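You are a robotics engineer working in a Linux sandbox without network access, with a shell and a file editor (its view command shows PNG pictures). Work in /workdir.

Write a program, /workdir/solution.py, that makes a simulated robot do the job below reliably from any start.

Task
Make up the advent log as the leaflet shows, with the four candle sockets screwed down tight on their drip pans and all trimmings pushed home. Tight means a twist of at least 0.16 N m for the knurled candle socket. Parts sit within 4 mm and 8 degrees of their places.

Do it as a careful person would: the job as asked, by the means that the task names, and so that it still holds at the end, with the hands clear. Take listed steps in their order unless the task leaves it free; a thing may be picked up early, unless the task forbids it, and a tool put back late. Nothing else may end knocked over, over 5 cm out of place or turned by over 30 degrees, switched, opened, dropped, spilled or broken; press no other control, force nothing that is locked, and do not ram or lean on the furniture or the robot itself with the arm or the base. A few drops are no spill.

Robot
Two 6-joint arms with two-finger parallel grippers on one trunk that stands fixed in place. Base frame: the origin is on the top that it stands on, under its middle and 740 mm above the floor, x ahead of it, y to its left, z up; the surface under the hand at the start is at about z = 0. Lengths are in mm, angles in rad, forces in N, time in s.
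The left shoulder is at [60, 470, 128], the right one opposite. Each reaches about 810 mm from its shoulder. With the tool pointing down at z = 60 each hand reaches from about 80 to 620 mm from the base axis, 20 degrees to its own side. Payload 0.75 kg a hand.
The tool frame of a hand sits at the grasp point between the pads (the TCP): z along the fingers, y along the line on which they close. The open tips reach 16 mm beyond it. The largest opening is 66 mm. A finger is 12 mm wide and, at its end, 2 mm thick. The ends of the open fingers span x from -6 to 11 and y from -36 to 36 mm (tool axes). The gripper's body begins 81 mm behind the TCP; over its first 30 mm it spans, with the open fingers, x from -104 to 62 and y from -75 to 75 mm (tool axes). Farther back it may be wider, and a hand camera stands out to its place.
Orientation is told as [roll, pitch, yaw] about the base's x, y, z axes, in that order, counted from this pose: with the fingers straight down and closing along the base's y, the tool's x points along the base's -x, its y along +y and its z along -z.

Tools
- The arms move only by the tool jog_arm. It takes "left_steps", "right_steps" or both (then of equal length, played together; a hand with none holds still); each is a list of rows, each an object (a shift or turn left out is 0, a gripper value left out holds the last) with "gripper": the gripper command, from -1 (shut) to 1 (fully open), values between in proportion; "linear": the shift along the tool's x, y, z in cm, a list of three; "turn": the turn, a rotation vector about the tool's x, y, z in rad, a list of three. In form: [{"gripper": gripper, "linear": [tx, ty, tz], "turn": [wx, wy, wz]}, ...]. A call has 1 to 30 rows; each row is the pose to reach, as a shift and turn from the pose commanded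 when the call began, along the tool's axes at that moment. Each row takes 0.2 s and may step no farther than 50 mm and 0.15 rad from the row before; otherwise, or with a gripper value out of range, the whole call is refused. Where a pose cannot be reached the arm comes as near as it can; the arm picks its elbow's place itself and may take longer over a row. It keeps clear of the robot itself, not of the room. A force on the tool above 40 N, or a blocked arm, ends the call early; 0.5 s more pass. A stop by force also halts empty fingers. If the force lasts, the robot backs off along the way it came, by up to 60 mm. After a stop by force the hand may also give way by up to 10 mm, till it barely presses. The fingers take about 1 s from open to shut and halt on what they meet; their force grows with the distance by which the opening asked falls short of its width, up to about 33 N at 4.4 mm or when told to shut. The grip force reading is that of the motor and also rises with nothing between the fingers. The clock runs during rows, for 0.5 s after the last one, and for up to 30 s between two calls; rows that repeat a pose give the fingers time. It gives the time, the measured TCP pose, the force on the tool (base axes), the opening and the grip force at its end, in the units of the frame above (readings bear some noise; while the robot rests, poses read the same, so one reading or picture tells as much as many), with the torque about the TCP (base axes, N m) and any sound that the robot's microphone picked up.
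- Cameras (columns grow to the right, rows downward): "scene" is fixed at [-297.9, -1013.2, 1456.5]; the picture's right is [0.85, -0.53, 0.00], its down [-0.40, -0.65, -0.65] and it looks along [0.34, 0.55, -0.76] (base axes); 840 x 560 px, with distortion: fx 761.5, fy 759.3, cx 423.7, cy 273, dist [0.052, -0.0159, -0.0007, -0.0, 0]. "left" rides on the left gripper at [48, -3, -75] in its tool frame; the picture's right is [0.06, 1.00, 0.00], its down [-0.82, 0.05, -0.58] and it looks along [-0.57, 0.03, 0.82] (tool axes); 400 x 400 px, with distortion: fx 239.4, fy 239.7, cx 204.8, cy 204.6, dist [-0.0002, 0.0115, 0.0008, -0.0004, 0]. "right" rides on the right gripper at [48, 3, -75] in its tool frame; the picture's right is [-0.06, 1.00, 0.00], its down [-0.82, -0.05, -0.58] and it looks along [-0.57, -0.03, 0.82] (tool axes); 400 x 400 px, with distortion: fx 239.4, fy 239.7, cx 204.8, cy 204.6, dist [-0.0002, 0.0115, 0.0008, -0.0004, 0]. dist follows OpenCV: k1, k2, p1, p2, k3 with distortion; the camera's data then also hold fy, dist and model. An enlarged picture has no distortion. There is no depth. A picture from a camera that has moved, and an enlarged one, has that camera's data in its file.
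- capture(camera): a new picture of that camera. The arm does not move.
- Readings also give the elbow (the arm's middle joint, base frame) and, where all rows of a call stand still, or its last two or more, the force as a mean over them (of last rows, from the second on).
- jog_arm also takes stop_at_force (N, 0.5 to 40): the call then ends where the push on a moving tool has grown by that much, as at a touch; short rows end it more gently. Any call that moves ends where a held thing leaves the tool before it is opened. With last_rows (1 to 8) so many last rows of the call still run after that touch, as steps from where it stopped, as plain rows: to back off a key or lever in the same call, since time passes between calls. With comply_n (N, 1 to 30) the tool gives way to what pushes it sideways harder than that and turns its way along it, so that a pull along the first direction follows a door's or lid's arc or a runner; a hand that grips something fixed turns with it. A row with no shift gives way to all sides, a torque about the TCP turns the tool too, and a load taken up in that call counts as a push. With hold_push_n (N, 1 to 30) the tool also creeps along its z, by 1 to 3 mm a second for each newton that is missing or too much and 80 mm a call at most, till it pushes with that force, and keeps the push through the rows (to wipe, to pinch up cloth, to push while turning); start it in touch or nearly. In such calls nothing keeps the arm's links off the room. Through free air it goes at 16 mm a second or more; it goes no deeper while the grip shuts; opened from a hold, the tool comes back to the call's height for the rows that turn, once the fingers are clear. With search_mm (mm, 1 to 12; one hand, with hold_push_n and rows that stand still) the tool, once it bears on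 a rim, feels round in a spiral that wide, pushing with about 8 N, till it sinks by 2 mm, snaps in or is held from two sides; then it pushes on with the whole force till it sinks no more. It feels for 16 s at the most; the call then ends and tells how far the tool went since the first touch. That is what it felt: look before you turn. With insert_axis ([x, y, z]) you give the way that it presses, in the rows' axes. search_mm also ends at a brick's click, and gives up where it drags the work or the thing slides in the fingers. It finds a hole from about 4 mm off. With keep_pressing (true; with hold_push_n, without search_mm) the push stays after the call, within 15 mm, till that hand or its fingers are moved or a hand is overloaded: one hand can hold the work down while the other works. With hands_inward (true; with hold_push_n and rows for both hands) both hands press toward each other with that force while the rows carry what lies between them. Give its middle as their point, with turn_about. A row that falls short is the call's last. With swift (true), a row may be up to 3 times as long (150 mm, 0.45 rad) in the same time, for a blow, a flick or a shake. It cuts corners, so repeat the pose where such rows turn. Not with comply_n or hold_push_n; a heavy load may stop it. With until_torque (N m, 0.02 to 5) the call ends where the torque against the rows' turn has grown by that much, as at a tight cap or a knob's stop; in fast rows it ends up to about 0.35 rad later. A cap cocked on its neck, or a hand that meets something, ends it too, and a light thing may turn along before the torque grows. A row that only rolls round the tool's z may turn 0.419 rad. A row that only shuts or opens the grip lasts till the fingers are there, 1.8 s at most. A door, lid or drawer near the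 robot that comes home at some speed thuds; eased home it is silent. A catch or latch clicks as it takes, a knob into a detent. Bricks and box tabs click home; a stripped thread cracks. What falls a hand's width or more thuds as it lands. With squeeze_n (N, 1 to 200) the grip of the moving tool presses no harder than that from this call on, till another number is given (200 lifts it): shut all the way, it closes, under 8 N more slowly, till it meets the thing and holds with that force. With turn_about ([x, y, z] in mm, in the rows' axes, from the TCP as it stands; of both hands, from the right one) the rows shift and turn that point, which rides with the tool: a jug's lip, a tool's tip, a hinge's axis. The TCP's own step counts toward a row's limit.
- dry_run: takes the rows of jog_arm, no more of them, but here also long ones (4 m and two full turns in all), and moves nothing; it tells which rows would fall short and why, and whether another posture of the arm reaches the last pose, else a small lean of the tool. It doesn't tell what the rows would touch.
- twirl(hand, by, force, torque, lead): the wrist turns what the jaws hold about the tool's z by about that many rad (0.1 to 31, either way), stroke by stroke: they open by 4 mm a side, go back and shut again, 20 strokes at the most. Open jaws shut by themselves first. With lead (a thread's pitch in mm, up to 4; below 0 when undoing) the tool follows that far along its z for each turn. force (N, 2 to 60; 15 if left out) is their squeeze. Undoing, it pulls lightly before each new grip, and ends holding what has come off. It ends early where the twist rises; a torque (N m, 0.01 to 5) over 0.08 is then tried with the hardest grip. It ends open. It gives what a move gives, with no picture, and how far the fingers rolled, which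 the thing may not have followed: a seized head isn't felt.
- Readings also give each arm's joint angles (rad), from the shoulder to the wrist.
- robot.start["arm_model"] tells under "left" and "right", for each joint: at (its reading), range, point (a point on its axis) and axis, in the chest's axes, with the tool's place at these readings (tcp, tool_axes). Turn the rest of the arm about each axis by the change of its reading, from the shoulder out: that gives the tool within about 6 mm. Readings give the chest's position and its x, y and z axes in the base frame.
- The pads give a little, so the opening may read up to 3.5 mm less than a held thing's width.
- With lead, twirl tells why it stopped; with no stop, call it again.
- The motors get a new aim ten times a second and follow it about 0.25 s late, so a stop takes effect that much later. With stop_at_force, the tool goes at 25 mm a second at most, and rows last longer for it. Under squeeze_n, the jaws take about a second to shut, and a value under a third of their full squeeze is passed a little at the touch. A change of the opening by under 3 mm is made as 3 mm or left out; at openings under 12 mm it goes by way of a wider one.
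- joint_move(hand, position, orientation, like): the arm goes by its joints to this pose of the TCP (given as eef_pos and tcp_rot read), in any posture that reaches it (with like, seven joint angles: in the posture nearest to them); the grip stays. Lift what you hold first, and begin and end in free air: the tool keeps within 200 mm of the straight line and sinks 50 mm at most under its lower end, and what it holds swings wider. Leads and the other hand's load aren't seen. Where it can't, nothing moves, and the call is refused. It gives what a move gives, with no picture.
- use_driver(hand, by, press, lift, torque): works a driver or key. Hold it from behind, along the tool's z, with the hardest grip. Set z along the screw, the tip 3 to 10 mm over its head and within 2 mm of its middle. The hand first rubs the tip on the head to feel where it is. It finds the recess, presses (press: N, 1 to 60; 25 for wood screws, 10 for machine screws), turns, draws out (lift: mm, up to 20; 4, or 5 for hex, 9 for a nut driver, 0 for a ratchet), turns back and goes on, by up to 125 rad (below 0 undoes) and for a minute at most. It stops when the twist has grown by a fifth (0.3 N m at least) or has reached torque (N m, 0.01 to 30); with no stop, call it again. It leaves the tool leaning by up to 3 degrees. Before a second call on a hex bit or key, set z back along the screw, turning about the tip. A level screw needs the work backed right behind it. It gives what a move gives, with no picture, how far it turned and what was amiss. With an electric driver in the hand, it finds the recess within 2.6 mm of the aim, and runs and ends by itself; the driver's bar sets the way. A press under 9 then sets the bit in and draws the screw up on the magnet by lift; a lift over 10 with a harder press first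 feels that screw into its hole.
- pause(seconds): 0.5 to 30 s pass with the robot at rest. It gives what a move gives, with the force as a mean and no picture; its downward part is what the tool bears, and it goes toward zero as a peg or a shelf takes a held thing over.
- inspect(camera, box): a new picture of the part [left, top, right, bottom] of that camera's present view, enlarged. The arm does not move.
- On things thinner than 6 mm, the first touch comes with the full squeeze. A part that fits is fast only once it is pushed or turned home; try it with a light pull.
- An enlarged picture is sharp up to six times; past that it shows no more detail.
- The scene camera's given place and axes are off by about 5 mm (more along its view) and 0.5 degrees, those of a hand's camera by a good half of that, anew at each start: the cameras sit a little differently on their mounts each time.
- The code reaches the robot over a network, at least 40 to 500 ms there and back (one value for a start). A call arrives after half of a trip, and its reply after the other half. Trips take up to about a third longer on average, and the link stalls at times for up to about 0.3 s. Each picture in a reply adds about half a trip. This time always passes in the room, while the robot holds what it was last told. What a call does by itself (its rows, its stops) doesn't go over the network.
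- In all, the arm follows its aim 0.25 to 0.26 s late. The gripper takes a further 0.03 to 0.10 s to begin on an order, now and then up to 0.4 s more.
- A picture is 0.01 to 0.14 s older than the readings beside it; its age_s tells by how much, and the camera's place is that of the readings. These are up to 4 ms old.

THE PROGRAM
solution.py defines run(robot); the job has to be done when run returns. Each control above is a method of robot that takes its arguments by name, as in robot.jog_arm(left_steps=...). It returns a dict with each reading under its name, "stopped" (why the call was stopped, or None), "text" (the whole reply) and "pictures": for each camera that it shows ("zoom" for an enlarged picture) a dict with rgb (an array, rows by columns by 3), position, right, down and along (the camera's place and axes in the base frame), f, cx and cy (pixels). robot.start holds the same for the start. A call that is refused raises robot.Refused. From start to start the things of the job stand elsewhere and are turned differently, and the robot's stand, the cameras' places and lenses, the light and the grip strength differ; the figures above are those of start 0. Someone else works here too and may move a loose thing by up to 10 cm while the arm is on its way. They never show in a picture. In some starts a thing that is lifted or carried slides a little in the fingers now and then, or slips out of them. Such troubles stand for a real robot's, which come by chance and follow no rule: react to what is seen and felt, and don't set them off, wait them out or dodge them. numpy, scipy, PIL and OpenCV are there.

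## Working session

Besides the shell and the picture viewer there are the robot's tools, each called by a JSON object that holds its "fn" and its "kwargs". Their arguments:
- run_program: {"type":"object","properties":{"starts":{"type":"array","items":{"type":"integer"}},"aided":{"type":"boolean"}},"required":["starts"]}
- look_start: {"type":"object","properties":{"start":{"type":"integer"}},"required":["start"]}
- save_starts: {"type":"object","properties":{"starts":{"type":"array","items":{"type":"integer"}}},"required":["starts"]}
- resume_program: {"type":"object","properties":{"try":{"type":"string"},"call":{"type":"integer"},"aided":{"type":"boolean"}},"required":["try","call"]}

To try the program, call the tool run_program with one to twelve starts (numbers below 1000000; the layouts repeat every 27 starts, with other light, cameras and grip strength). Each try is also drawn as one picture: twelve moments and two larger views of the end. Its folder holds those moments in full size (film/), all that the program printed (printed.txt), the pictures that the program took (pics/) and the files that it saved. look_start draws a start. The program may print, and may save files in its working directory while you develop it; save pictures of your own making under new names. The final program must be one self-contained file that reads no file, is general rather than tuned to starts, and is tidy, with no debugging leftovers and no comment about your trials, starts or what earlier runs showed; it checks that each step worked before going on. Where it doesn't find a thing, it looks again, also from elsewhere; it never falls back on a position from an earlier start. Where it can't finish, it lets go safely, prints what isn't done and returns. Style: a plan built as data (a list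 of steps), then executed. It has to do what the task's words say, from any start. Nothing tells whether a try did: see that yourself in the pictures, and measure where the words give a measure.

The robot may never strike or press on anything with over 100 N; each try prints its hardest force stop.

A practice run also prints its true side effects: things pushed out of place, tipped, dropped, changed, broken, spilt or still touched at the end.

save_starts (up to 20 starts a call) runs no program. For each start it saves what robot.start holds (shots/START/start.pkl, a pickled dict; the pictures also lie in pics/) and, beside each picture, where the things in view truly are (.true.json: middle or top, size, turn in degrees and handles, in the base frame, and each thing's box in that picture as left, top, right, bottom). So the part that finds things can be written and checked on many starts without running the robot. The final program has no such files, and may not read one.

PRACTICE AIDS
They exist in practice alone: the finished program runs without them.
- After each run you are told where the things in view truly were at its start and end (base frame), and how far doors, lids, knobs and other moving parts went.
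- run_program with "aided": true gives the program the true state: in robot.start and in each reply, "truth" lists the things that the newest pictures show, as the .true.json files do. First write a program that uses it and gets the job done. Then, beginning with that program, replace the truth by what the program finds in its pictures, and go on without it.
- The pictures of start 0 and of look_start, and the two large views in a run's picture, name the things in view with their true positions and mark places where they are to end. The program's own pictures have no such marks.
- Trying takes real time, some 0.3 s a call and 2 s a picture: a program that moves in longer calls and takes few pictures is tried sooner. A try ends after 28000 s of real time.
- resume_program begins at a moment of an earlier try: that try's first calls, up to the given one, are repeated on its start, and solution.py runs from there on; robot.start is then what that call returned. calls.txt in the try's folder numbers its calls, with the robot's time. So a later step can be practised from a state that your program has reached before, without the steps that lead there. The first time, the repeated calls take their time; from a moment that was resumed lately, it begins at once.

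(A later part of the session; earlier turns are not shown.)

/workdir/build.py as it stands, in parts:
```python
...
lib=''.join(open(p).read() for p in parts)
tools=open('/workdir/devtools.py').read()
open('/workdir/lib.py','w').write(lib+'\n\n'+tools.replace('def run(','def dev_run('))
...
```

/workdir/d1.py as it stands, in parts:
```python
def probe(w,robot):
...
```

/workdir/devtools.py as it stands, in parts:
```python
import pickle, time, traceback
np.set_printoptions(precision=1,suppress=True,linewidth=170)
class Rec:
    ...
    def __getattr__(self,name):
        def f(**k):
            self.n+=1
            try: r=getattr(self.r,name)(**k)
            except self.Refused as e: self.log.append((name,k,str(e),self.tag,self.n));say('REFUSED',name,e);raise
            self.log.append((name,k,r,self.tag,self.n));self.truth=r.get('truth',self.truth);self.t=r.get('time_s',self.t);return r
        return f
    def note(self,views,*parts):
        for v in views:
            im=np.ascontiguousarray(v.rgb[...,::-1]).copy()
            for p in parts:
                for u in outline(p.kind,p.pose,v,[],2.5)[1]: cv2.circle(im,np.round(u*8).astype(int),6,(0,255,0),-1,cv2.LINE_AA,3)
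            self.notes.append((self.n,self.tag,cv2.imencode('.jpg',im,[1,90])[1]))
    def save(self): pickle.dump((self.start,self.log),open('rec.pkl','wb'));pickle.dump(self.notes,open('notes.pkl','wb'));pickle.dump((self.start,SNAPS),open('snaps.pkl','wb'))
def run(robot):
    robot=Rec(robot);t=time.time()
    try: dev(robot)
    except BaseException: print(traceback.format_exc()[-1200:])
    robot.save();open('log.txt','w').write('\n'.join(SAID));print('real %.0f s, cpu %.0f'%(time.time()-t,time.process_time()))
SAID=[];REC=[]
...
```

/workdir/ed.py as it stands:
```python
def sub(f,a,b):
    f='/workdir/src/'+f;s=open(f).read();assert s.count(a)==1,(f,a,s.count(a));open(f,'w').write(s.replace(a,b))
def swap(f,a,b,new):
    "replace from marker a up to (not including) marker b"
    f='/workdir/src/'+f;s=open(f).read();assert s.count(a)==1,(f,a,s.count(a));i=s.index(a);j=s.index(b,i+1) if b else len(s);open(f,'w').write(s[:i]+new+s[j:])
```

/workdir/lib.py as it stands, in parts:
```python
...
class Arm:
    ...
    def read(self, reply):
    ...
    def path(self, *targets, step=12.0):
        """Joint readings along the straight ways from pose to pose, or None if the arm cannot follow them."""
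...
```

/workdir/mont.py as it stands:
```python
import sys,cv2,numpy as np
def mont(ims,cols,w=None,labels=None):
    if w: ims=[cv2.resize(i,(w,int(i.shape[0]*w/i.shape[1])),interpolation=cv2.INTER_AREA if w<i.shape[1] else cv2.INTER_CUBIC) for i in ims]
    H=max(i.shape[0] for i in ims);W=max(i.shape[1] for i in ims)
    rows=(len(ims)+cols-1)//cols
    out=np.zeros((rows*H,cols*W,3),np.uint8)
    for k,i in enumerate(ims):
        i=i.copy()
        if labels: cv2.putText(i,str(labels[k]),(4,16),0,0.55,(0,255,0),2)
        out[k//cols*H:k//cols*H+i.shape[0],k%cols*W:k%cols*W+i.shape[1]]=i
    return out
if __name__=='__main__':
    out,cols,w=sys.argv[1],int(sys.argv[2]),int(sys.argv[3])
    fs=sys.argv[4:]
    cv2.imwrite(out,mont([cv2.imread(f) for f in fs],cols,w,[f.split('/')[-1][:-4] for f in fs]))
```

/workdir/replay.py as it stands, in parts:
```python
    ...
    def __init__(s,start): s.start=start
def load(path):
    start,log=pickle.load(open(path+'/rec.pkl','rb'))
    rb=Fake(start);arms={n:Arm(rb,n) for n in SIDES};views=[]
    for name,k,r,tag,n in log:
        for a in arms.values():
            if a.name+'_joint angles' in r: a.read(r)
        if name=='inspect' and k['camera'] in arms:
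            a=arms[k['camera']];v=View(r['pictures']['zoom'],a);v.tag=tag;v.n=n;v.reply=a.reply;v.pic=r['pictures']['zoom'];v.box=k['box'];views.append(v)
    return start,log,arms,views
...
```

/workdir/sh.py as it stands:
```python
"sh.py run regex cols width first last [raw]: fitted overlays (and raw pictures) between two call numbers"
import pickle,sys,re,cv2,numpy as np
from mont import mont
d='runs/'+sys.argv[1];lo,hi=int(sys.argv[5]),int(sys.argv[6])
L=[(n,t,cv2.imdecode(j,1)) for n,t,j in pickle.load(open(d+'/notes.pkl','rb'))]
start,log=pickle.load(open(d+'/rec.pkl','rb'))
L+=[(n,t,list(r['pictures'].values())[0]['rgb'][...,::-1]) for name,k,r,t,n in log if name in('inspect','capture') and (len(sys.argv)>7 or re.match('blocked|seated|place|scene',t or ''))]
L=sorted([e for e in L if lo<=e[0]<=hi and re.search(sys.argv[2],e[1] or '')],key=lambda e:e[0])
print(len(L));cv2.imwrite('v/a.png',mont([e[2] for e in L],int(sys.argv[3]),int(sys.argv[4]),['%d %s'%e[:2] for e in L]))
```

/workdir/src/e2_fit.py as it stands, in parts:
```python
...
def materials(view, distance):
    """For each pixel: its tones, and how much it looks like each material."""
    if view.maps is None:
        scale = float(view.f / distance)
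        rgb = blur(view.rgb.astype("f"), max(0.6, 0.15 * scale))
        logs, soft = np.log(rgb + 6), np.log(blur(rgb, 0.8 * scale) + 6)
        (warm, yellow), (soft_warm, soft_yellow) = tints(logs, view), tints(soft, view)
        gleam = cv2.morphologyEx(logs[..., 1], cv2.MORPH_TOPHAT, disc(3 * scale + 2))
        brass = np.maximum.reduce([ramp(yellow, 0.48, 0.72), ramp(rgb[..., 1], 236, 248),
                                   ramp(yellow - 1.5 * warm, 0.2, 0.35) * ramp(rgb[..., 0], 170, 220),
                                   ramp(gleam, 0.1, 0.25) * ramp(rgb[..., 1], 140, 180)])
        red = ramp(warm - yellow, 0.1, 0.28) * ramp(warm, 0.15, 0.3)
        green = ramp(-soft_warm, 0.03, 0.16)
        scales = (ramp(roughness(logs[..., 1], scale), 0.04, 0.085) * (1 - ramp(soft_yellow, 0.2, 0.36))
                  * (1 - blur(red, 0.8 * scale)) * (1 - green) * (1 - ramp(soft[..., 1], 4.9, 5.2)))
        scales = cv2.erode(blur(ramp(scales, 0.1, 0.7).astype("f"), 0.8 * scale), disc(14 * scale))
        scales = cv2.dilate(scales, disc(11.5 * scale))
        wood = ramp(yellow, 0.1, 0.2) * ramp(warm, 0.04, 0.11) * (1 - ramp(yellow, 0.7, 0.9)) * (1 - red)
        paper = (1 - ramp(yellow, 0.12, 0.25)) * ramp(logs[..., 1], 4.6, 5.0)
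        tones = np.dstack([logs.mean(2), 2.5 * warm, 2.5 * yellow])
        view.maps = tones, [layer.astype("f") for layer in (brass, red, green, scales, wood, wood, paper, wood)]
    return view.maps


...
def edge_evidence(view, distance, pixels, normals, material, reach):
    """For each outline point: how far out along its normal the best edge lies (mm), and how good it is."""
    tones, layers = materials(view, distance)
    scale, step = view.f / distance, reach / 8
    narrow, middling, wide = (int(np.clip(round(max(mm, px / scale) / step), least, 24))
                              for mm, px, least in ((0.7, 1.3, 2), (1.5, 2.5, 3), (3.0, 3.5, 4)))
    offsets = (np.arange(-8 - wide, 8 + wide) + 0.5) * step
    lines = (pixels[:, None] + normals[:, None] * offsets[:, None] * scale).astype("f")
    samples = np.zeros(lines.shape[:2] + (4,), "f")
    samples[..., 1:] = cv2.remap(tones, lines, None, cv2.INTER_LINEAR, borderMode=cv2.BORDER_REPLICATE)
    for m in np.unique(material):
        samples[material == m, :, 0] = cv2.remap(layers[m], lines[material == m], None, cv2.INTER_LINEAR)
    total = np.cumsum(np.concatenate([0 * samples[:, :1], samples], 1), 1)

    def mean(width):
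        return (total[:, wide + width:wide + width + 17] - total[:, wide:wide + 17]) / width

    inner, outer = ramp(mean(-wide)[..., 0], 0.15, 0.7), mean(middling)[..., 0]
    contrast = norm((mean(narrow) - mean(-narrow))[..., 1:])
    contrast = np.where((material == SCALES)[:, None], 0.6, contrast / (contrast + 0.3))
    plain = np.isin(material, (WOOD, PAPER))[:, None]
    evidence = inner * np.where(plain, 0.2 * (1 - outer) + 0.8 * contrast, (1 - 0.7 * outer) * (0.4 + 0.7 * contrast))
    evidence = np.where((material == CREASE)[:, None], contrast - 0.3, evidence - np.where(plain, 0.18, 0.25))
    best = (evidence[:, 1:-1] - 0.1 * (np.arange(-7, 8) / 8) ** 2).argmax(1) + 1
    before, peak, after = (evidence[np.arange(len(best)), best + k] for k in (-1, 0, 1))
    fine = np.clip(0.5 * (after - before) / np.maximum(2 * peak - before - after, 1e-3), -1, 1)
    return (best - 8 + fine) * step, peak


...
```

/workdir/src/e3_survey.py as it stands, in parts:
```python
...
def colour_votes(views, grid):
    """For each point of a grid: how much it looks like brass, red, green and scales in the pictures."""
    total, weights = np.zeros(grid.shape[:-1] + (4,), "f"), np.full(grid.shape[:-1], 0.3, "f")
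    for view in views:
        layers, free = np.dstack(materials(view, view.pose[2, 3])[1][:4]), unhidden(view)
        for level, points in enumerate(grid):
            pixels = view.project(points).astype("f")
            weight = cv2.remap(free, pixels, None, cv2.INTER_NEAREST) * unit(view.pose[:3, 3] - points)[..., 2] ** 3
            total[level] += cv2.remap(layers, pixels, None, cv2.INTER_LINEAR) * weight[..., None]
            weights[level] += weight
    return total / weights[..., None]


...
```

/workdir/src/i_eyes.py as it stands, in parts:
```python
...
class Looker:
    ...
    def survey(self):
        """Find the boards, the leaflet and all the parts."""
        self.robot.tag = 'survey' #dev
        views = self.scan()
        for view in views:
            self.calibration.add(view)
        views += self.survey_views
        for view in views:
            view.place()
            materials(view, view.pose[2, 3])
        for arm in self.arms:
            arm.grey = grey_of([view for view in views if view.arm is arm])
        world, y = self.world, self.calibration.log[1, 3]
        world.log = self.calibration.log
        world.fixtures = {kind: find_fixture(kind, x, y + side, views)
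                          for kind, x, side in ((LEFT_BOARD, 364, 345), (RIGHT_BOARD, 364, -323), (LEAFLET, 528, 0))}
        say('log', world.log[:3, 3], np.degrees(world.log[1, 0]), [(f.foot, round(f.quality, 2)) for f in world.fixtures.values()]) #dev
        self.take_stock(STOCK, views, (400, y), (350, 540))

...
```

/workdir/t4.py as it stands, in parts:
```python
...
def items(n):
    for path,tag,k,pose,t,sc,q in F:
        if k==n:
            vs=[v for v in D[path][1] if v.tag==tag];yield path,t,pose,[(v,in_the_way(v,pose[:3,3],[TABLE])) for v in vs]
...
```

```bash
cd /workdir && rm -rf runs/022_* && python3 - <<'EOF'
from ed import *
s=open('devtools.py').read()
s=s.replace("            self.log.append((name,k,r,self.tag,self.n));self.truth","""            slim={a:b for a,b in r.items() if a!='truth' or self.n%1==0 and name=='inspect'}
            if r.get('pictures'):
                os.makedirs('raw',exist_ok=True);slim['pictures']={c:dict(p,rgb='raw/%d%s.png'%(self.n,c)) for c,p in r['pictures'].items()}
                for c,p in r['pictures'].items(): cv2.imwrite(slim['pictures'][c]['rgb'],np.asarray(p['rgb']),[16,1])
            self.log.append((name,k,slim,self.tag,self.n));self.truth""").replace("import pickle, time, traceback","import os, pickle, resource, time, traceback")
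s=s.replace("print('real %.0f s, cpu %.0f'%(time.time()-t,time.process_time()))","print('real %.0f s, cpu %.0f, %d MB'%(time.time()-t,time.process_time(),resource.getrusage(0).ru_maxrss/1024))")
s=s.replace("self.notes.append((self.n,self.tag,cv2.imencode('.jpg',im,[1,90])[1]))","self.notes.append((self.n,self.tag,cv2.imencode('.jpg',im,[1,80])[1]))")
s+='''def rgb_of(path,p):
    return cv2.imread(path+'/'+p['rgb']) if isinstance(p['rgb'],str) else p['rgb']
'''
open('devtools.py','w').write(s)
s=open('replay.py').read()
s=s.replace("def load(path):","def load(path,keep=lambda tag,n:True):").replace("if name=='inspect' and k['camera'] in arms:\n            a=arms[k['camera']];","if name=='inspect' and k['camera'] in arms and keep(tag,n):\n            r['pictures']['zoom']['rgb']=rgb_of(path.removesuffix('/s'),r['pictures']['zoom']);a=arms[k['camera']];")
open('replay.py','w').write(s)
s=open('sh.py').read()
s=s.replace("from mont import mont","from mont import mont\nfrom lib import rgb_of").replace("list(r['pictures'].values())[0]['rgb'][...,::-1]) for name,k,r,t,n in log if name","rgb_of(d,list(r['pictures'].values())[0])[...,::-1]) for name,k,r,t,n in log if lo<=n<=hi and name")
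open('sh.py','w').write(s)
sub('e2_fit.py','''        view.maps = tones, [layer.astype("f") for layer in (brass, red, green, scales, wood, wood, paper, wood)]''','''        view.maps = tones, (255 * np.array([brass, red, green, scales, wood, wood, paper, wood]) + 0.5).astype("u1")''')
sub('e2_fit.py','its tones, and how much it looks like each material."""','its tones, and how much it looks like each material (0 to 255)."""')
sub('e2_fit.py','lines[material == m], None, cv2.INTER_LINEAR)','lines[material == m], None, cv2.INTER_LINEAR) / 255')
sub('e3_survey.py','cv2.remap(layers, pixels, None, cv2.INTER_LINEAR) * weight[..., None]','cv2.remap(layers, pixels, None, cv2.INTER_LINEAR) * weight[..., None] / 255')
sub('i_eyes.py',"        views += self.survey_views\n","        views, self.survey_views = views + self.survey_views, []\n")
EOF
python3 build.py d1.py; /usr/bin/time -v python3 sv.py 021_start7 2>&1 | grep "runs/\|Maximum res\|Elapsed" || python3 sv.py 021_start7
```

```text
runs/021_start7 n=20/16 extra socket [548.15 326.05  10.47] t86 q0.31; extra socket [492.43 109.32  10.98] t91 q0.28; extra candle [457.59 417.69  66.57] t0 q0.28; extra socket [230.84 514.03   9.44] t85 q0.20
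```

{"fn": "run_program", "kwargs": {"starts": [1,4,5,10,12,13,15,16], "aided": true}}

```text
start 1: the program ran to its end; ended at 326 s after 451 calls; force stops 0; side effects: none; picture: runs/023_start1/film.png
truly, at the start (base frame, mm): brass drip pan middle [262.0, 289.0, 24.0], turned -90.0 degrees; red advent candle middle [262.0, 413.0, 56.0], turned -90.0 degrees; brass drip pan middle [234.0, 482.0, 6.0], turned -118.0 degrees; red advent candle middle [330.0, 413.0, 56.0], turned -90.0 degrees; brass drip pan middle [185.0, 365.0, 6.0], turned 176.0 degrees; red advent candle middle [398.0, 413.0, 56.0], turned -90.0 degrees; brass drip pan middle [428.0, 289.0, 24.0], turned 18.0 degrees; red advent candle middle [466.0, 413.0, 56.0], turned -90.0 degrees; mini fir tree middle [466.0, -355.0, 54.0], turned -90.0 degrees; mini fir tree middle [398.0, -275.0, 54.0], turned -90.0 degrees; gold star pick middle [466.0, -275.0, 52.0], turned -90.0 degrees; pine cone pick middle [240.0, -60.0, 34.0], turned 88.0 degrees; pine cone pick middle [398.0, -355.0, 40.0], turned -90.0 degrees; pink bauble pick middle [244.0, -127.0, 11.0], turned -51.0 degrees; pink bauble pick middle [671.0, -304.0, 11.0], turned 19.0 degrees; poinsettia pick middle [593.0, -301.0, 25.0], turned -179.0 degrees
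truly, at the end (base frame, mm): brass drip pan middle [262.0, 289.0, 24.0], turned -90.0 degrees; red advent candle middle [262.0, 413.0, 56.0], turned -90.0 degrees; brass drip pan middle [234.0, 482.0, 6.0], turned -118.0 degrees; red advent candle middle [330.0, 413.0, 56.0], turned -90.0 degrees; brass drip pan middle [185.0, 365.0, 6.0], turned 176.0 degrees; red advent candle middle [398.0, 413.0, 56.0], turned -90.0 degrees; brass drip pan middle [428.0, 289.0, 24.0], turned 18.0 degrees; red advent candle middle [466.0, 413.0, 56.0], turned -90.0 degrees; mini fir tree middle [466.0, -355.0, 54.0], turned -90.0 degrees; mini fir tree middle [398.0, -275.0, 54.0], turned -90.0 degrees; gold star pick middle [466.0, -275.0, 52.0], turned -90.0 degrees; pine cone pick middle [240.0, -60.0, 34.0], turned 88.0 degrees; pine cone pick middle [398.0, -355.0, 40.0], turned -90.0 degrees; pink bauble pick middle [244.0, -127.0, 11.0], turned -51.0 degrees; pink bauble pick middle [671.0, -304.0, 11.0], turned 19.0 degrees; poinsettia pick middle [593.0, -301.0, 25.0], turned -179.0 degrees
20 parts ['socket [242.8 114.2  13.8] t88 q0.42']
real 519 s, cpu 59, 273 MB

start 4: the program ran to its end; ended at 447 s after 326 calls; force stops 0; side effects: none; picture: runs/023_start4/film.png
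truly, at the start (base frame, mm): brass drip pan middle [253.0, 336.0, 24.0], turned -84.0 degrees; red advent candle middle [241.0, 459.0, 56.0], turned -84.0 degrees; brass drip pan middle [227.0, 141.0, 6.0], turned -180.0 degrees; red advent candle middle [309.0, 466.0, 56.0], turned -84.0 degrees; brass drip pan middle [388.0, 349.0, 24.0], turned -84.0 degrees; red advent candle middle [376.0, 472.0, 56.0], turned -84.0 degrees; brass drip pan middle [456.0, 356.0, 24.0], turned -84.0 degrees; red advent candle middle [444.0, 479.0, 56.0], turned -84.0 degrees; mini fir tree middle [466.0, -305.0, 54.0], turned -90.0 degrees; mini fir tree middle [441.0, -158.0, 14.0], turned 97.0 degrees; gold star pick middle [466.0, -225.0, 52.0], turned -90.0 degrees; pine cone pick middle [631.0, -264.0, 34.0], turned -6.0 degrees; pine cone pick middle [540.0, -240.0, 34.0], turned 88.0 degrees; pink bauble pick middle [198.0, -25.0, 11.0], turned -51.0 degrees; pink bauble pick middle [90.0, -297.0, 11.0], turned -177.0 degrees; poinsettia pick middle [262.0, -305.0, 31.0], turned -90.0 degrees
truly, at the end (base frame, mm): brass drip pan middle [253.0, 336.0, 24.0], turned -84.0 degrees; red advent candle middle [241.0, 459.0, 56.0], turned -84.0 degrees; brass drip pan middle [227.0, 141.0, 6.0], turned -180.0 degrees; red advent candle middle [309.0, 466.0, 56.0], turned -84.0 degrees; brass drip pan middle [388.0, 349.0, 24.0], turned -84.0 degrees; red advent candle middle [376.0, 472.0, 56.0], turned -84.0 degrees; brass drip pan middle [456.0, 356.0, 24.0], turned -84.0 degrees; red advent candle middle [444.0, 479.0, 56.0], turned -84.0 degrees; mini fir tree middle [469.0, -305.0, 54.0], turned -89.0 degrees; mini fir tree middle [441.0, -158.0, 14.0], turned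 97.0 degrees; gold star pick middle [468.0, -225.0, 52.0], turned -89.0 degrees; pine cone pick middle [631.0, -264.0, 34.0], turned -6.0 degrees; pine cone pick middle [540.0, -240.0, 34.0], turned 88.0 degrees; pink bauble pick middle [198.0, -25.0, 11.0], turned -51.0 degrees; pink bauble pick middle [90.0, -297.0, 11.0], turned -177.0 degrees; poinsettia pick middle [266.0, -308.0, 31.0], turned -101.0 degrees
20 parts []
real 628 s, cpu 59, 273 MB

start 5: the program ran to its end; ended at 267 s after 188 calls; force stops 0; side effects: none; picture: runs/023_start5/film.png
truly, at the start (base frame, mm): brass drip pan middle [262.0, 289.0, 24.0], turned -90.0 degrees; red advent candle middle [262.0, 413.0, 56.0], turned -90.0 degrees; brass drip pan middle [253.0, 43.0, 6.0], turned 180.0 degrees; red advent candle middle [330.0, 413.0, 56.0], turned -90.0 degrees; brass drip pan middle [212.0, 209.0, 6.0], turned 64.0 degrees; red advent candle middle [398.0, 413.0, 56.0], turned -90.0 degrees; brass drip pan middle [374.0, 272.0, 24.0], turned 79.0 degrees; red advent candle middle [466.0, 413.0, 56.0], turned -90.0 degrees; mini fir tree middle [490.0, -126.0, 14.0], turned -168.0 degrees; mini fir tree middle [385.0, -211.0, 14.0], turned 65.0 degrees; gold star pick middle [521.0, -241.0, 7.0], turned -158.0 degrees; pine cone pick middle [636.0, -296.0, 34.0], turned -24.0 degrees; pine cone pick middle [398.0, -355.0, 40.0], turned -90.0 degrees; pink bauble pick middle [195.0, -101.0, 11.0], turned 150.0 degrees; pink bauble pick middle [330.0, -355.0, 35.0], turned -90.0 degrees; poinsettia pick middle [197.0, -322.0, 25.0], turned 77.0 degrees
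truly, at the end (base frame, mm): brass drip pan middle [262.0, 289.0, 24.0], turned -90.0 degrees; red advent candle middle [262.0, 413.0, 56.0], turned -90.0 degrees; brass drip pan middle [253.0, 43.0, 6.0], turned 180.0 degrees; red advent candle middle [330.0, 413.0, 56.0], turned -90.0 degrees; brass drip pan middle [212.0, 209.0, 6.0], turned 64.0 degrees; red advent candle middle [398.0, 413.0, 56.0], turned -90.0 degrees; brass drip pan middle [374.0, 272.0, 24.0], turned 79.0 degrees; red advent candle middle [466.0, 413.0, 56.0], turned -90.0 degrees; mini fir tree middle [490.0, -126.0, 14.0], turned -168.0 degrees; mini fir tree middle [385.0, -211.0, 14.0], turned 65.0 degrees; gold star pick middle [521.0, -241.0, 7.0], turned -158.0 degrees; pine cone pick middle [636.0, -296.0, 34.0], turned -24.0 degrees; pine cone pick middle [398.0, -355.0, 40.0], turned -90.0 degrees; pink bauble pick middle [195.0, -101.0, 11.0], turned 150.0 degrees; pink bauble pick middle [330.0, -355.0, 35.0], turned -90.0 degrees; poinsettia pick middle [197.0, -322.0, 25.0], turned 77.0 degrees
20 parts []
real 412 s, cpu 53, 273 MB

start 10: the program ran to its end; ended at 271 s after 185 calls; force stops 0; side effects: none; picture: runs/023_start10/film.png
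truly, at the start (base frame, mm): brass drip pan middle [260.0, 303.0, 24.0], turned -88.0 degrees; red advent candle middle [257.0, 427.0, 56.0], turned -88.0 degrees; brass drip pan middle [184.0, 45.0, 6.0], turned 153.0 degrees; red advent candle middle [325.0, 429.0, 56.0], turned -88.0 degrees; brass drip pan middle [556.0, 323.0, 6.0], turned 7.0 degrees; red advent candle middle [393.0, 431.0, 56.0], turned -88.0 degrees; brass drip pan middle [550.0, 452.0, 6.0], turned -162.0 degrees; red advent candle middle [461.0, 433.0, 56.0], turned -88.0 degrees; mini fir tree middle [608.0, -309.0, 14.0], turned 111.0 degrees; mini fir tree middle [500.0, -54.0, 14.0], turned 170.0 degrees; gold star pick middle [535.0, -264.0, 7.0], turned -172.0 degrees; pine cone pick middle [367.0, -213.0, 18.0], turned 117.0 degrees; pine cone pick middle [398.0, -355.0, 40.0], turned -90.0 degrees; pink bauble pick middle [235.0, -144.0, 11.0], turned -79.0 degrees; pink bauble pick middle [164.0, -319.0, 11.0], turned 63.0 degrees; poinsettia pick middle [262.0, -355.0, 31.0], turned -90.0 degrees
truly, at the end (base frame, mm): brass drip pan middle [260.0, 303.0, 24.0], turned -88.0 degrees; red advent candle middle [257.0, 427.0, 56.0], turned -88.0 degrees; brass drip pan middle [184.0, 45.0, 6.0], turned 153.0 degrees; red advent candle middle [325.0, 429.0, 56.0], turned -88.0 degrees; brass drip pan middle [556.0, 323.0, 6.0], turned 7.0 degrees; red advent candle middle [393.0, 431.0, 56.0], turned -88.0 degrees; brass drip pan middle [550.0, 452.0, 6.0], turned -162.0 degrees; red advent candle middle [461.0, 433.0, 56.0], turned -88.0 degrees; mini fir tree middle [608.0, -309.0, 14.0], turned 111.0 degrees; mini fir tree middle [500.0, -54.0, 14.0], turned 170.0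 degrees; gold star pick middle [535.0, -264.0, 7.0], turned -172.0 degrees; pine cone pick middle [367.0, -213.0, 18.0], turned 117.0 degrees; pine cone pick middle [398.0, -355.0, 40.0], turned -90.0 degrees; pink bauble pick middle [235.0, -144.0, 11.0], turned -79.0 degrees; pink bauble pick middle [164.0, -319.0, 11.0], turned 63.0 degrees; poinsettia pick middle [262.0, -355.0, 31.0], turned -90.0 degrees
20 parts []
real 423 s, cpu 53, 273 MB

start 12: the program ran to its end; ended at 274 s after 185 calls; force stops 0; side effects: none; picture: runs/023_start12/film.png
truly, at the start (base frame, mm): brass drip pan middle [272.0, 309.0, 24.0], turned -92.0 degrees; red advent candle middle [276.0, 433.0, 56.0], turned -92.0 degrees; brass drip pan middle [208.0, 497.0, 6.0], turned 66.0 degrees; red advent candle middle [344.0, 430.0, 56.0], turned -92.0 degrees; brass drip pan middle [445.0, 299.0, 24.0], turned -2.0 degrees; red advent candle middle [412.0, 428.0, 56.0], turned -92.0 degrees; brass drip pan middle [523.0, 295.0, 17.0], turned -73.0 degrees; red advent candle middle [480.0, 425.0, 56.0], turned -92.0 degrees; mini fir tree middle [549.0, -295.0, 14.0], turned 46.0 degrees; mini fir tree middle [601.0, -382.0, 14.0], turned -9.0 degrees; gold star pick middle [443.0, -206.0, 38.0], turned -115.0 degrees; pine cone pick middle [330.0, -275.0, 40.0], turned -90.0 degrees; pine cone pick middle [398.0, -355.0, 40.0], turned -90.0 degrees; pink bauble pick middle [208.0, -69.0, 11.0], turned -132.0 degrees; pink bauble pick middle [330.0, -355.0, 35.0], turned -90.0 degrees; poinsettia pick middle [185.0, -356.0, 25.0], turned 26.0 degrees
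truly, at the end (base frame, mm): brass drip pan middle [272.0, 309.0, 24.0], turned -92.0 degrees; red advent candle middle [276.0, 433.0, 56.0], turned -92.0 degrees; brass drip pan middle [208.0, 497.0, 6.0], turned 66.0 degrees; red advent candle middle [344.0, 430.0, 56.0], turned -92.0 degrees; brass drip pan middle [445.0, 299.0, 24.0], turned -2.0 degrees; red advent candle middle [412.0, 428.0, 56.0], turned -92.0 degrees; brass drip pan middle [523.0, 295.0, 17.0], turned -73.0 degrees; red advent candle middle [480.0, 425.0, 56.0], turned -92.0 degrees; mini fir tree middle [549.0, -295.0, 14.0], turned 46.0 degrees; mini fir tree middle [601.0, -382.0, 14.0], turned -9.0 degrees; gold star pick middle [443.0, -206.0, 38.0], turned -115.0 degrees; pine cone pick middle [330.0, -275.0, 40.0], turned -90.0 degrees; pine cone pick middle [398.0, -355.0, 40.0], turned -90.0 degrees; pink bauble pick middle [208.0, -69.0, 11.0], turned -132.0 degrees; pink bauble pick middle [330.0, -355.0, 35.0], turned -90.0 degrees; poinsettia pick middle [185.0, -356.0, 25.0], turned 26.0 degrees
20 parts []
real 414 s, cpu 50, 273 MB

start 13: the program ran to its end; ended at 566 s after 384 calls; force stops 0; side effects: none; picture: runs/023_start13/film.png
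truly, at the start (base frame, mm): brass drip pan middle [252.0, 284.0, 24.0], turned -88.0 degrees; red advent candle middle [248.0, 408.0, 56.0], turned -88.0 degrees; brass drip pan middle [351.0, 274.0, 24.0], turned 40.0 degrees; red advent candle middle [316.0, 410.0, 56.0], turned -88.0 degrees; brass drip pan middle [206.0, 169.0, 6.0], turned -37.0 degrees; red advent candle middle [384.0, 412.0, 56.0], turned -88.0 degrees; brass drip pan middle [455.0, 290.0, 24.0], turned -88.0 degrees; red advent candle middle [452.0, 414.0, 56.0], turned -88.0 degrees; mini fir tree middle [445.0, -338.0, 54.0], turned -89.0 degrees; mini fir tree middle [376.0, -259.0, 54.0], turned -89.0 degrees; gold star pick middle [444.0, -258.0, 52.0], turned -89.0 degrees; pine cone pick middle [308.0, -260.0, 40.0], turned -89.0 degrees; pine cone pick middle [544.0, -378.0, 34.0], turned -87.0 degrees; pink bauble pick middle [251.0, -200.0, 11.0], turned 142.0 degrees; pink bauble pick middle [584.0, -297.0, 11.0], turned 128.0 degrees; poinsettia pick middle [241.0, -340.0, 31.0], turned -89.0 degrees
truly, at the end (base frame, mm): brass drip pan middle [252.0, 284.0, 24.0], turned -88.0 degrees; red advent candle middle [248.0, 408.0, 56.0], turned -88.0 degrees; brass drip pan middle [351.0, 274.0, 24.0], turned 40.0 degrees; red advent candle middle [316.0, 410.0, 56.0], turned -88.0 degrees; brass drip pan middle [206.0, 169.0, 6.0], turned -37.0 degrees; red advent candle middle [384.0, 412.0, 56.0], turned -88.0 degrees; brass drip pan middle [455.0, 290.0, 24.0], turned -88.0 degrees; red advent candle middle [452.0, 414.0, 56.0], turned -88.0 degrees; mini fir tree middle [446.0, -338.0, 54.0], turned -89.0 degrees; mini fir tree middle [376.0, -259.0, 54.0], turned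 -89.0 degrees; gold star pick middle [444.0, -258.0, 52.0], turned -89.0 degrees; pine cone pick middle [308.0, -260.0, 40.0], turned -89.0 degrees; pine cone pick middle [544.0, -378.0, 34.0], turned -87.0 degrees; pink bauble pick middle [251.0, -200.0, 11.0], turned 142.0 degrees; pink bauble pick middle [584.0, -297.0, 11.0], turned 128.0 degrees; poinsettia pick middle [242.0, -342.0, 31.0], turned -114.0 degrees
20 parts ['socket [227.9 446.2  18.6] t155 q0.24']
real 721 s, cpu 66, 363 MB

start 15: the program ran to its end; ended at 280 s after 186 calls; force stops 0; side effects: none; picture: runs/023_start15/film.png
truly, at the start (base frame, mm): brass drip pan middle [260.0, 281.0, 24.0], turned -90.0 degrees; red advent candle middle [259.0, 405.0, 56.0], turned -90.0 degrees; red advent candle middle [327.0, 406.0, 56.0], turned -90.0 degrees; brass drip pan middle [396.0, 282.0, 24.0], turned -90.0 degrees; red advent candle middle [395.0, 406.0, 56.0], turned -90.0 degrees; brass drip pan middle [492.0, 291.0, 24.0], turned 24.0 degrees; red advent candle middle [463.0, 407.0, 56.0], turned -90.0 degrees; mini fir tree middle [641.0, -305.0, 14.0], turned -116.0 degrees; mini fir tree middle [560.0, -281.0, 14.0], turned 33.0 degrees; gold star pick middle [488.0, -183.0, 7.0], turned 13.0 degrees; pine cone pick middle [371.0, -214.0, 29.0], turned -89.0 degrees; pine cone pick middle [398.0, -355.0, 40.0], turned -90.0 degrees; pink bauble pick middle [231.0, -49.0, 11.0], turned 128.0 degrees; pink bauble pick middle [330.0, -355.0, 35.0], turned -90.0 degrees; poinsettia pick middle [181.0, -361.0, 25.0], turned -91.0 degrees; knurled candle socket middle [451.0, 358.0, 32.0], turned -127.0 degrees
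truly, at the end (base frame, mm): brass drip pan middle [260.0, 281.0, 24.0], turned -90.0 degrees; red advent candle middle [259.0, 405.0, 56.0], turned -90.0 degrees; brass drip pan middle [169.0, 330.0, 6.0], turned 46.0 degrees; red advent candle middle [327.0, 406.0, 56.0], turned -90.0 degrees; brass drip pan middle [396.0, 282.0, 24.0], turned -90.0 degrees; red advent candle middle [395.0, 406.0, 56.0], turned -90.0 degrees; brass drip pan middle [492.0, 291.0, 24.0], turned 24.0 degrees; red advent candle middle [463.0, 407.0, 56.0], turned -90.0 degrees; mini fir tree middle [641.0, -305.0, 14.0], turned -116.0 degrees; mini fir tree middle [560.0, -281.0, 14.0], turned 33.0 degrees; gold star pick middle [488.0, -183.0, 7.0], turned 13.0 degrees; pine cone pick middle [371.0, -214.0, 29.0], turned -89.0 degrees; pine cone pick middle [398.0, -355.0, 40.0], turned -90.0 degrees; pink bauble pick middle [231.0, -49.0, 11.0], turned 128.0 degrees; pink bauble pick middle [330.0, -355.0, 35.0], turned -90.0 degrees; poinsettia pick middle [181.0, -361.0, 25.0], turned -91.0 degrees
20 parts []
real 428 s, cpu 51, 273 MB

start 16: the program ran to its end; ended at 315 s after 185 calls; force stops 0; side effects: none; picture: runs/023_start16/film.png
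truly, at the start (base frame, mm): brass drip pan middle [262.0, 289.0, 24.0], turned -90.0 degrees; red advent candle middle [262.0, 413.0, 56.0], turned -90.0 degrees; brass drip pan middle [186.0, 389.0, 6.0], turned -164.0 degrees; red advent candle middle [330.0, 413.0, 56.0], turned -90.0 degrees; brass drip pan middle [546.0, 272.0, 6.0], turned 12.0 degrees; red advent candle middle [398.0, 413.0, 56.0], turned -90.0 degrees; brass drip pan middle [367.0, 255.0, 24.0], turned 168.0 degrees; red advent candle middle [466.0, 413.0, 56.0], turned -90.0 degrees; mini fir tree middle [539.0, -271.0, 14.0], turned 34.0 degrees; mini fir tree middle [398.0, -275.0, 54.0], turned -90.0 degrees; gold star pick middle [544.0, -352.0, 7.0], turned -103.0 degrees; pine cone pick middle [330.0, -275.0, 40.0], turned -90.0 degrees; pine cone pick middle [398.0, -355.0, 40.0], turned -90.0 degrees; pink bauble pick middle [126.0, -174.0, 11.0], turned 171.0 degrees; pink bauble pick middle [636.0, -303.0, 11.0], turned -115.0 degrees; poinsettia pick middle [98.0, -338.0, 25.0], turned -109.0 degrees
truly, at the end (base frame, mm): brass drip pan middle [262.0, 289.0, 24.0], turned -90.0 degrees; red advent candle middle [262.0, 413.0, 56.0], turned -90.0 degrees; brass drip pan middle [186.0, 389.0, 6.0], turned -164.0 degrees; red advent candle middle [330.0, 413.0, 56.0], turned -90.0 degrees; brass drip pan middle [546.0, 272.0, 6.0], turned 12.0 degrees; red advent candle middle [398.0, 413.0, 56.0], turned -90.0 degrees; brass drip pan middle [367.0, 255.0, 24.0], turned 168.0 degrees; red advent candle middle [466.0, 413.0, 56.0], turned -90.0 degrees; mini fir tree middle [539.0, -271.0, 14.0], turned 34.0 degrees; mini fir tree middle [398.0, -275.0, 54.0], turned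 -90.0 degrees; gold star pick middle [544.0, -352.0, 7.0], turned -103.0 degrees; pine cone pick middle [330.0, -275.0, 40.0], turned -90.0 degrees; pine cone pick middle [398.0, -355.0, 40.0], turned -90.0 degrees; pink bauble pick middle [126.0, -174.0, 11.0], turned 171.0 degrees; pink bauble pick middle [636.0, -303.0, 11.0], turned -115.0 degrees; poinsettia pick middle [98.0, -338.0, 25.0], turned -109.0 degrees
20 parts []
real 448 s, cpu 52, 273 MB
```

```bash
cd /workdir; grep -h "flower\|TROUBLE" runs/023_start{4,13}/log.txt | cut -c1-150; python3 sh.py 023_start4 flower 6 250 0 999 raw; python3 - <<'EOF'
import pickle
P=pickle.load(open('/workdir/runs/023_start1/probe.pkl','rb'));print(len(P))
for g,T,r in P[:4]: print(r[:420].replace('\n',' | '))
EOF
```

```text
199 283s flower 41 0 [(45.9, 0.5), (39.7, 4.9), (33.8, 8.4), (23.6, 30.2)]
217 308s flower 41 0.31 [(47.1, 6.5), (42.5, 4.8), (35.0, 9.7), (24.2, 30.3)]
234 328s flower 41 0.63 [(44.3, 10.2), (36.9, 6.2), (31.6, 12.0), (23.2, 31.2)]
251 349s flower 34 0 [(43.1, 0.8), (37.2, 5.4), (31.9, 9.5), (23.6, 28.6)]
268 372s flower 34 0.31 [(49.0, 8.1), (43.4, 3.4), (35.3, 9.0), (23.9, 28.7)]
285 391s flower 47 0 [(45.6, 6.5), (40.6, 5.0), (35.0, 7.5), (24.2, 27.7)]
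302 414s flower 47 0.31 [(45.0, 5.8), (40.6, 5.7), (33.5, 10.8), (24.5, 29.2)]
319 435s flower 28 0 [(43.7, 7.3), (37.5, 5.9), (31.9, 12.2), (22.3, 27.9)]
257 385s flower 41 0 [(47.9, 8.3), (41.0, 4.5), (34.6, 6.9), (23.6, 28.4)]
275 412s flower 41 0.31 [(44.8, 5.2), (40.3, 4.8), (34.2, 10.1), (23.6, 31.2)]
292 434s flower 41 0.63 [(46.7, 7.2), (39.5, 3.7), (32.7, 7.2), (23.2, 30.4)]
309 458s flower 34 0 [(44.1, 2.8), (41.8, 5.8), (38.0, 11.5), (26.6, 24.6)]
326 482s flower 34 0.31 [(44.1, 4.1), (37.6, 4.9), (33.4, 13.7), (26.6, 28.3)]
343 507s flower 47 0 [(43.7, 5.6), (37.6, 4.9), (31.5, 9.5), (23.2, 29.4)]
360 531s flower 47 0.31 [(44.5, 8.8), (36.9, 5.3), (31.2, 13.7), (22.8, 32.0)]
377 554s flower 28 0 [(46.4, 1.6), (40.3, 7.1), (33.1, 12.2), (21.3, 31.1)]
16
250
right hand would fall short: row 1, 2, 3, 4, 5, 6, 7, 8, 9, 10, 11, 12, 13, 14, 15, 16, 17, 18, 19, 20, 21, 22, 23, 24, 25, 26, 27, 28, 29 (row 1: joint 6 at its end (1 is at the shoulder); short by 116.0 mm and 0.838 rad; no clear posture reaches the last pose from here)
right hand would fall short: row 22, 23, 24, 25, 26, 27, 28, 29 (row 22: the arm would meet the robot's body; short by 7.0 mm and 0.0 rad; no clear posture reaches the last pose from here)
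right hand would fall short: row 1, 2, 3, 4, 5, 6, 7, 8, 9, 10, 11, 12, 13, 14, 15, 16, 17, 18, 19, 20, 21, 22, 23, 24, 25, 26, 27, 28, 29 (row 1: joint 6 at its end (1 is at the shoulder); short by 82.0 mm and 0.628 rad; another posture of the arm reaches the last pose)
right hand would fall short: row 23, 24, 25, 26, 27, 28, 29 (row 23: the arm would meet the robot's body; short by 9.0 mm and 0.0 rad; no clear posture reaches the last pose from here)
```

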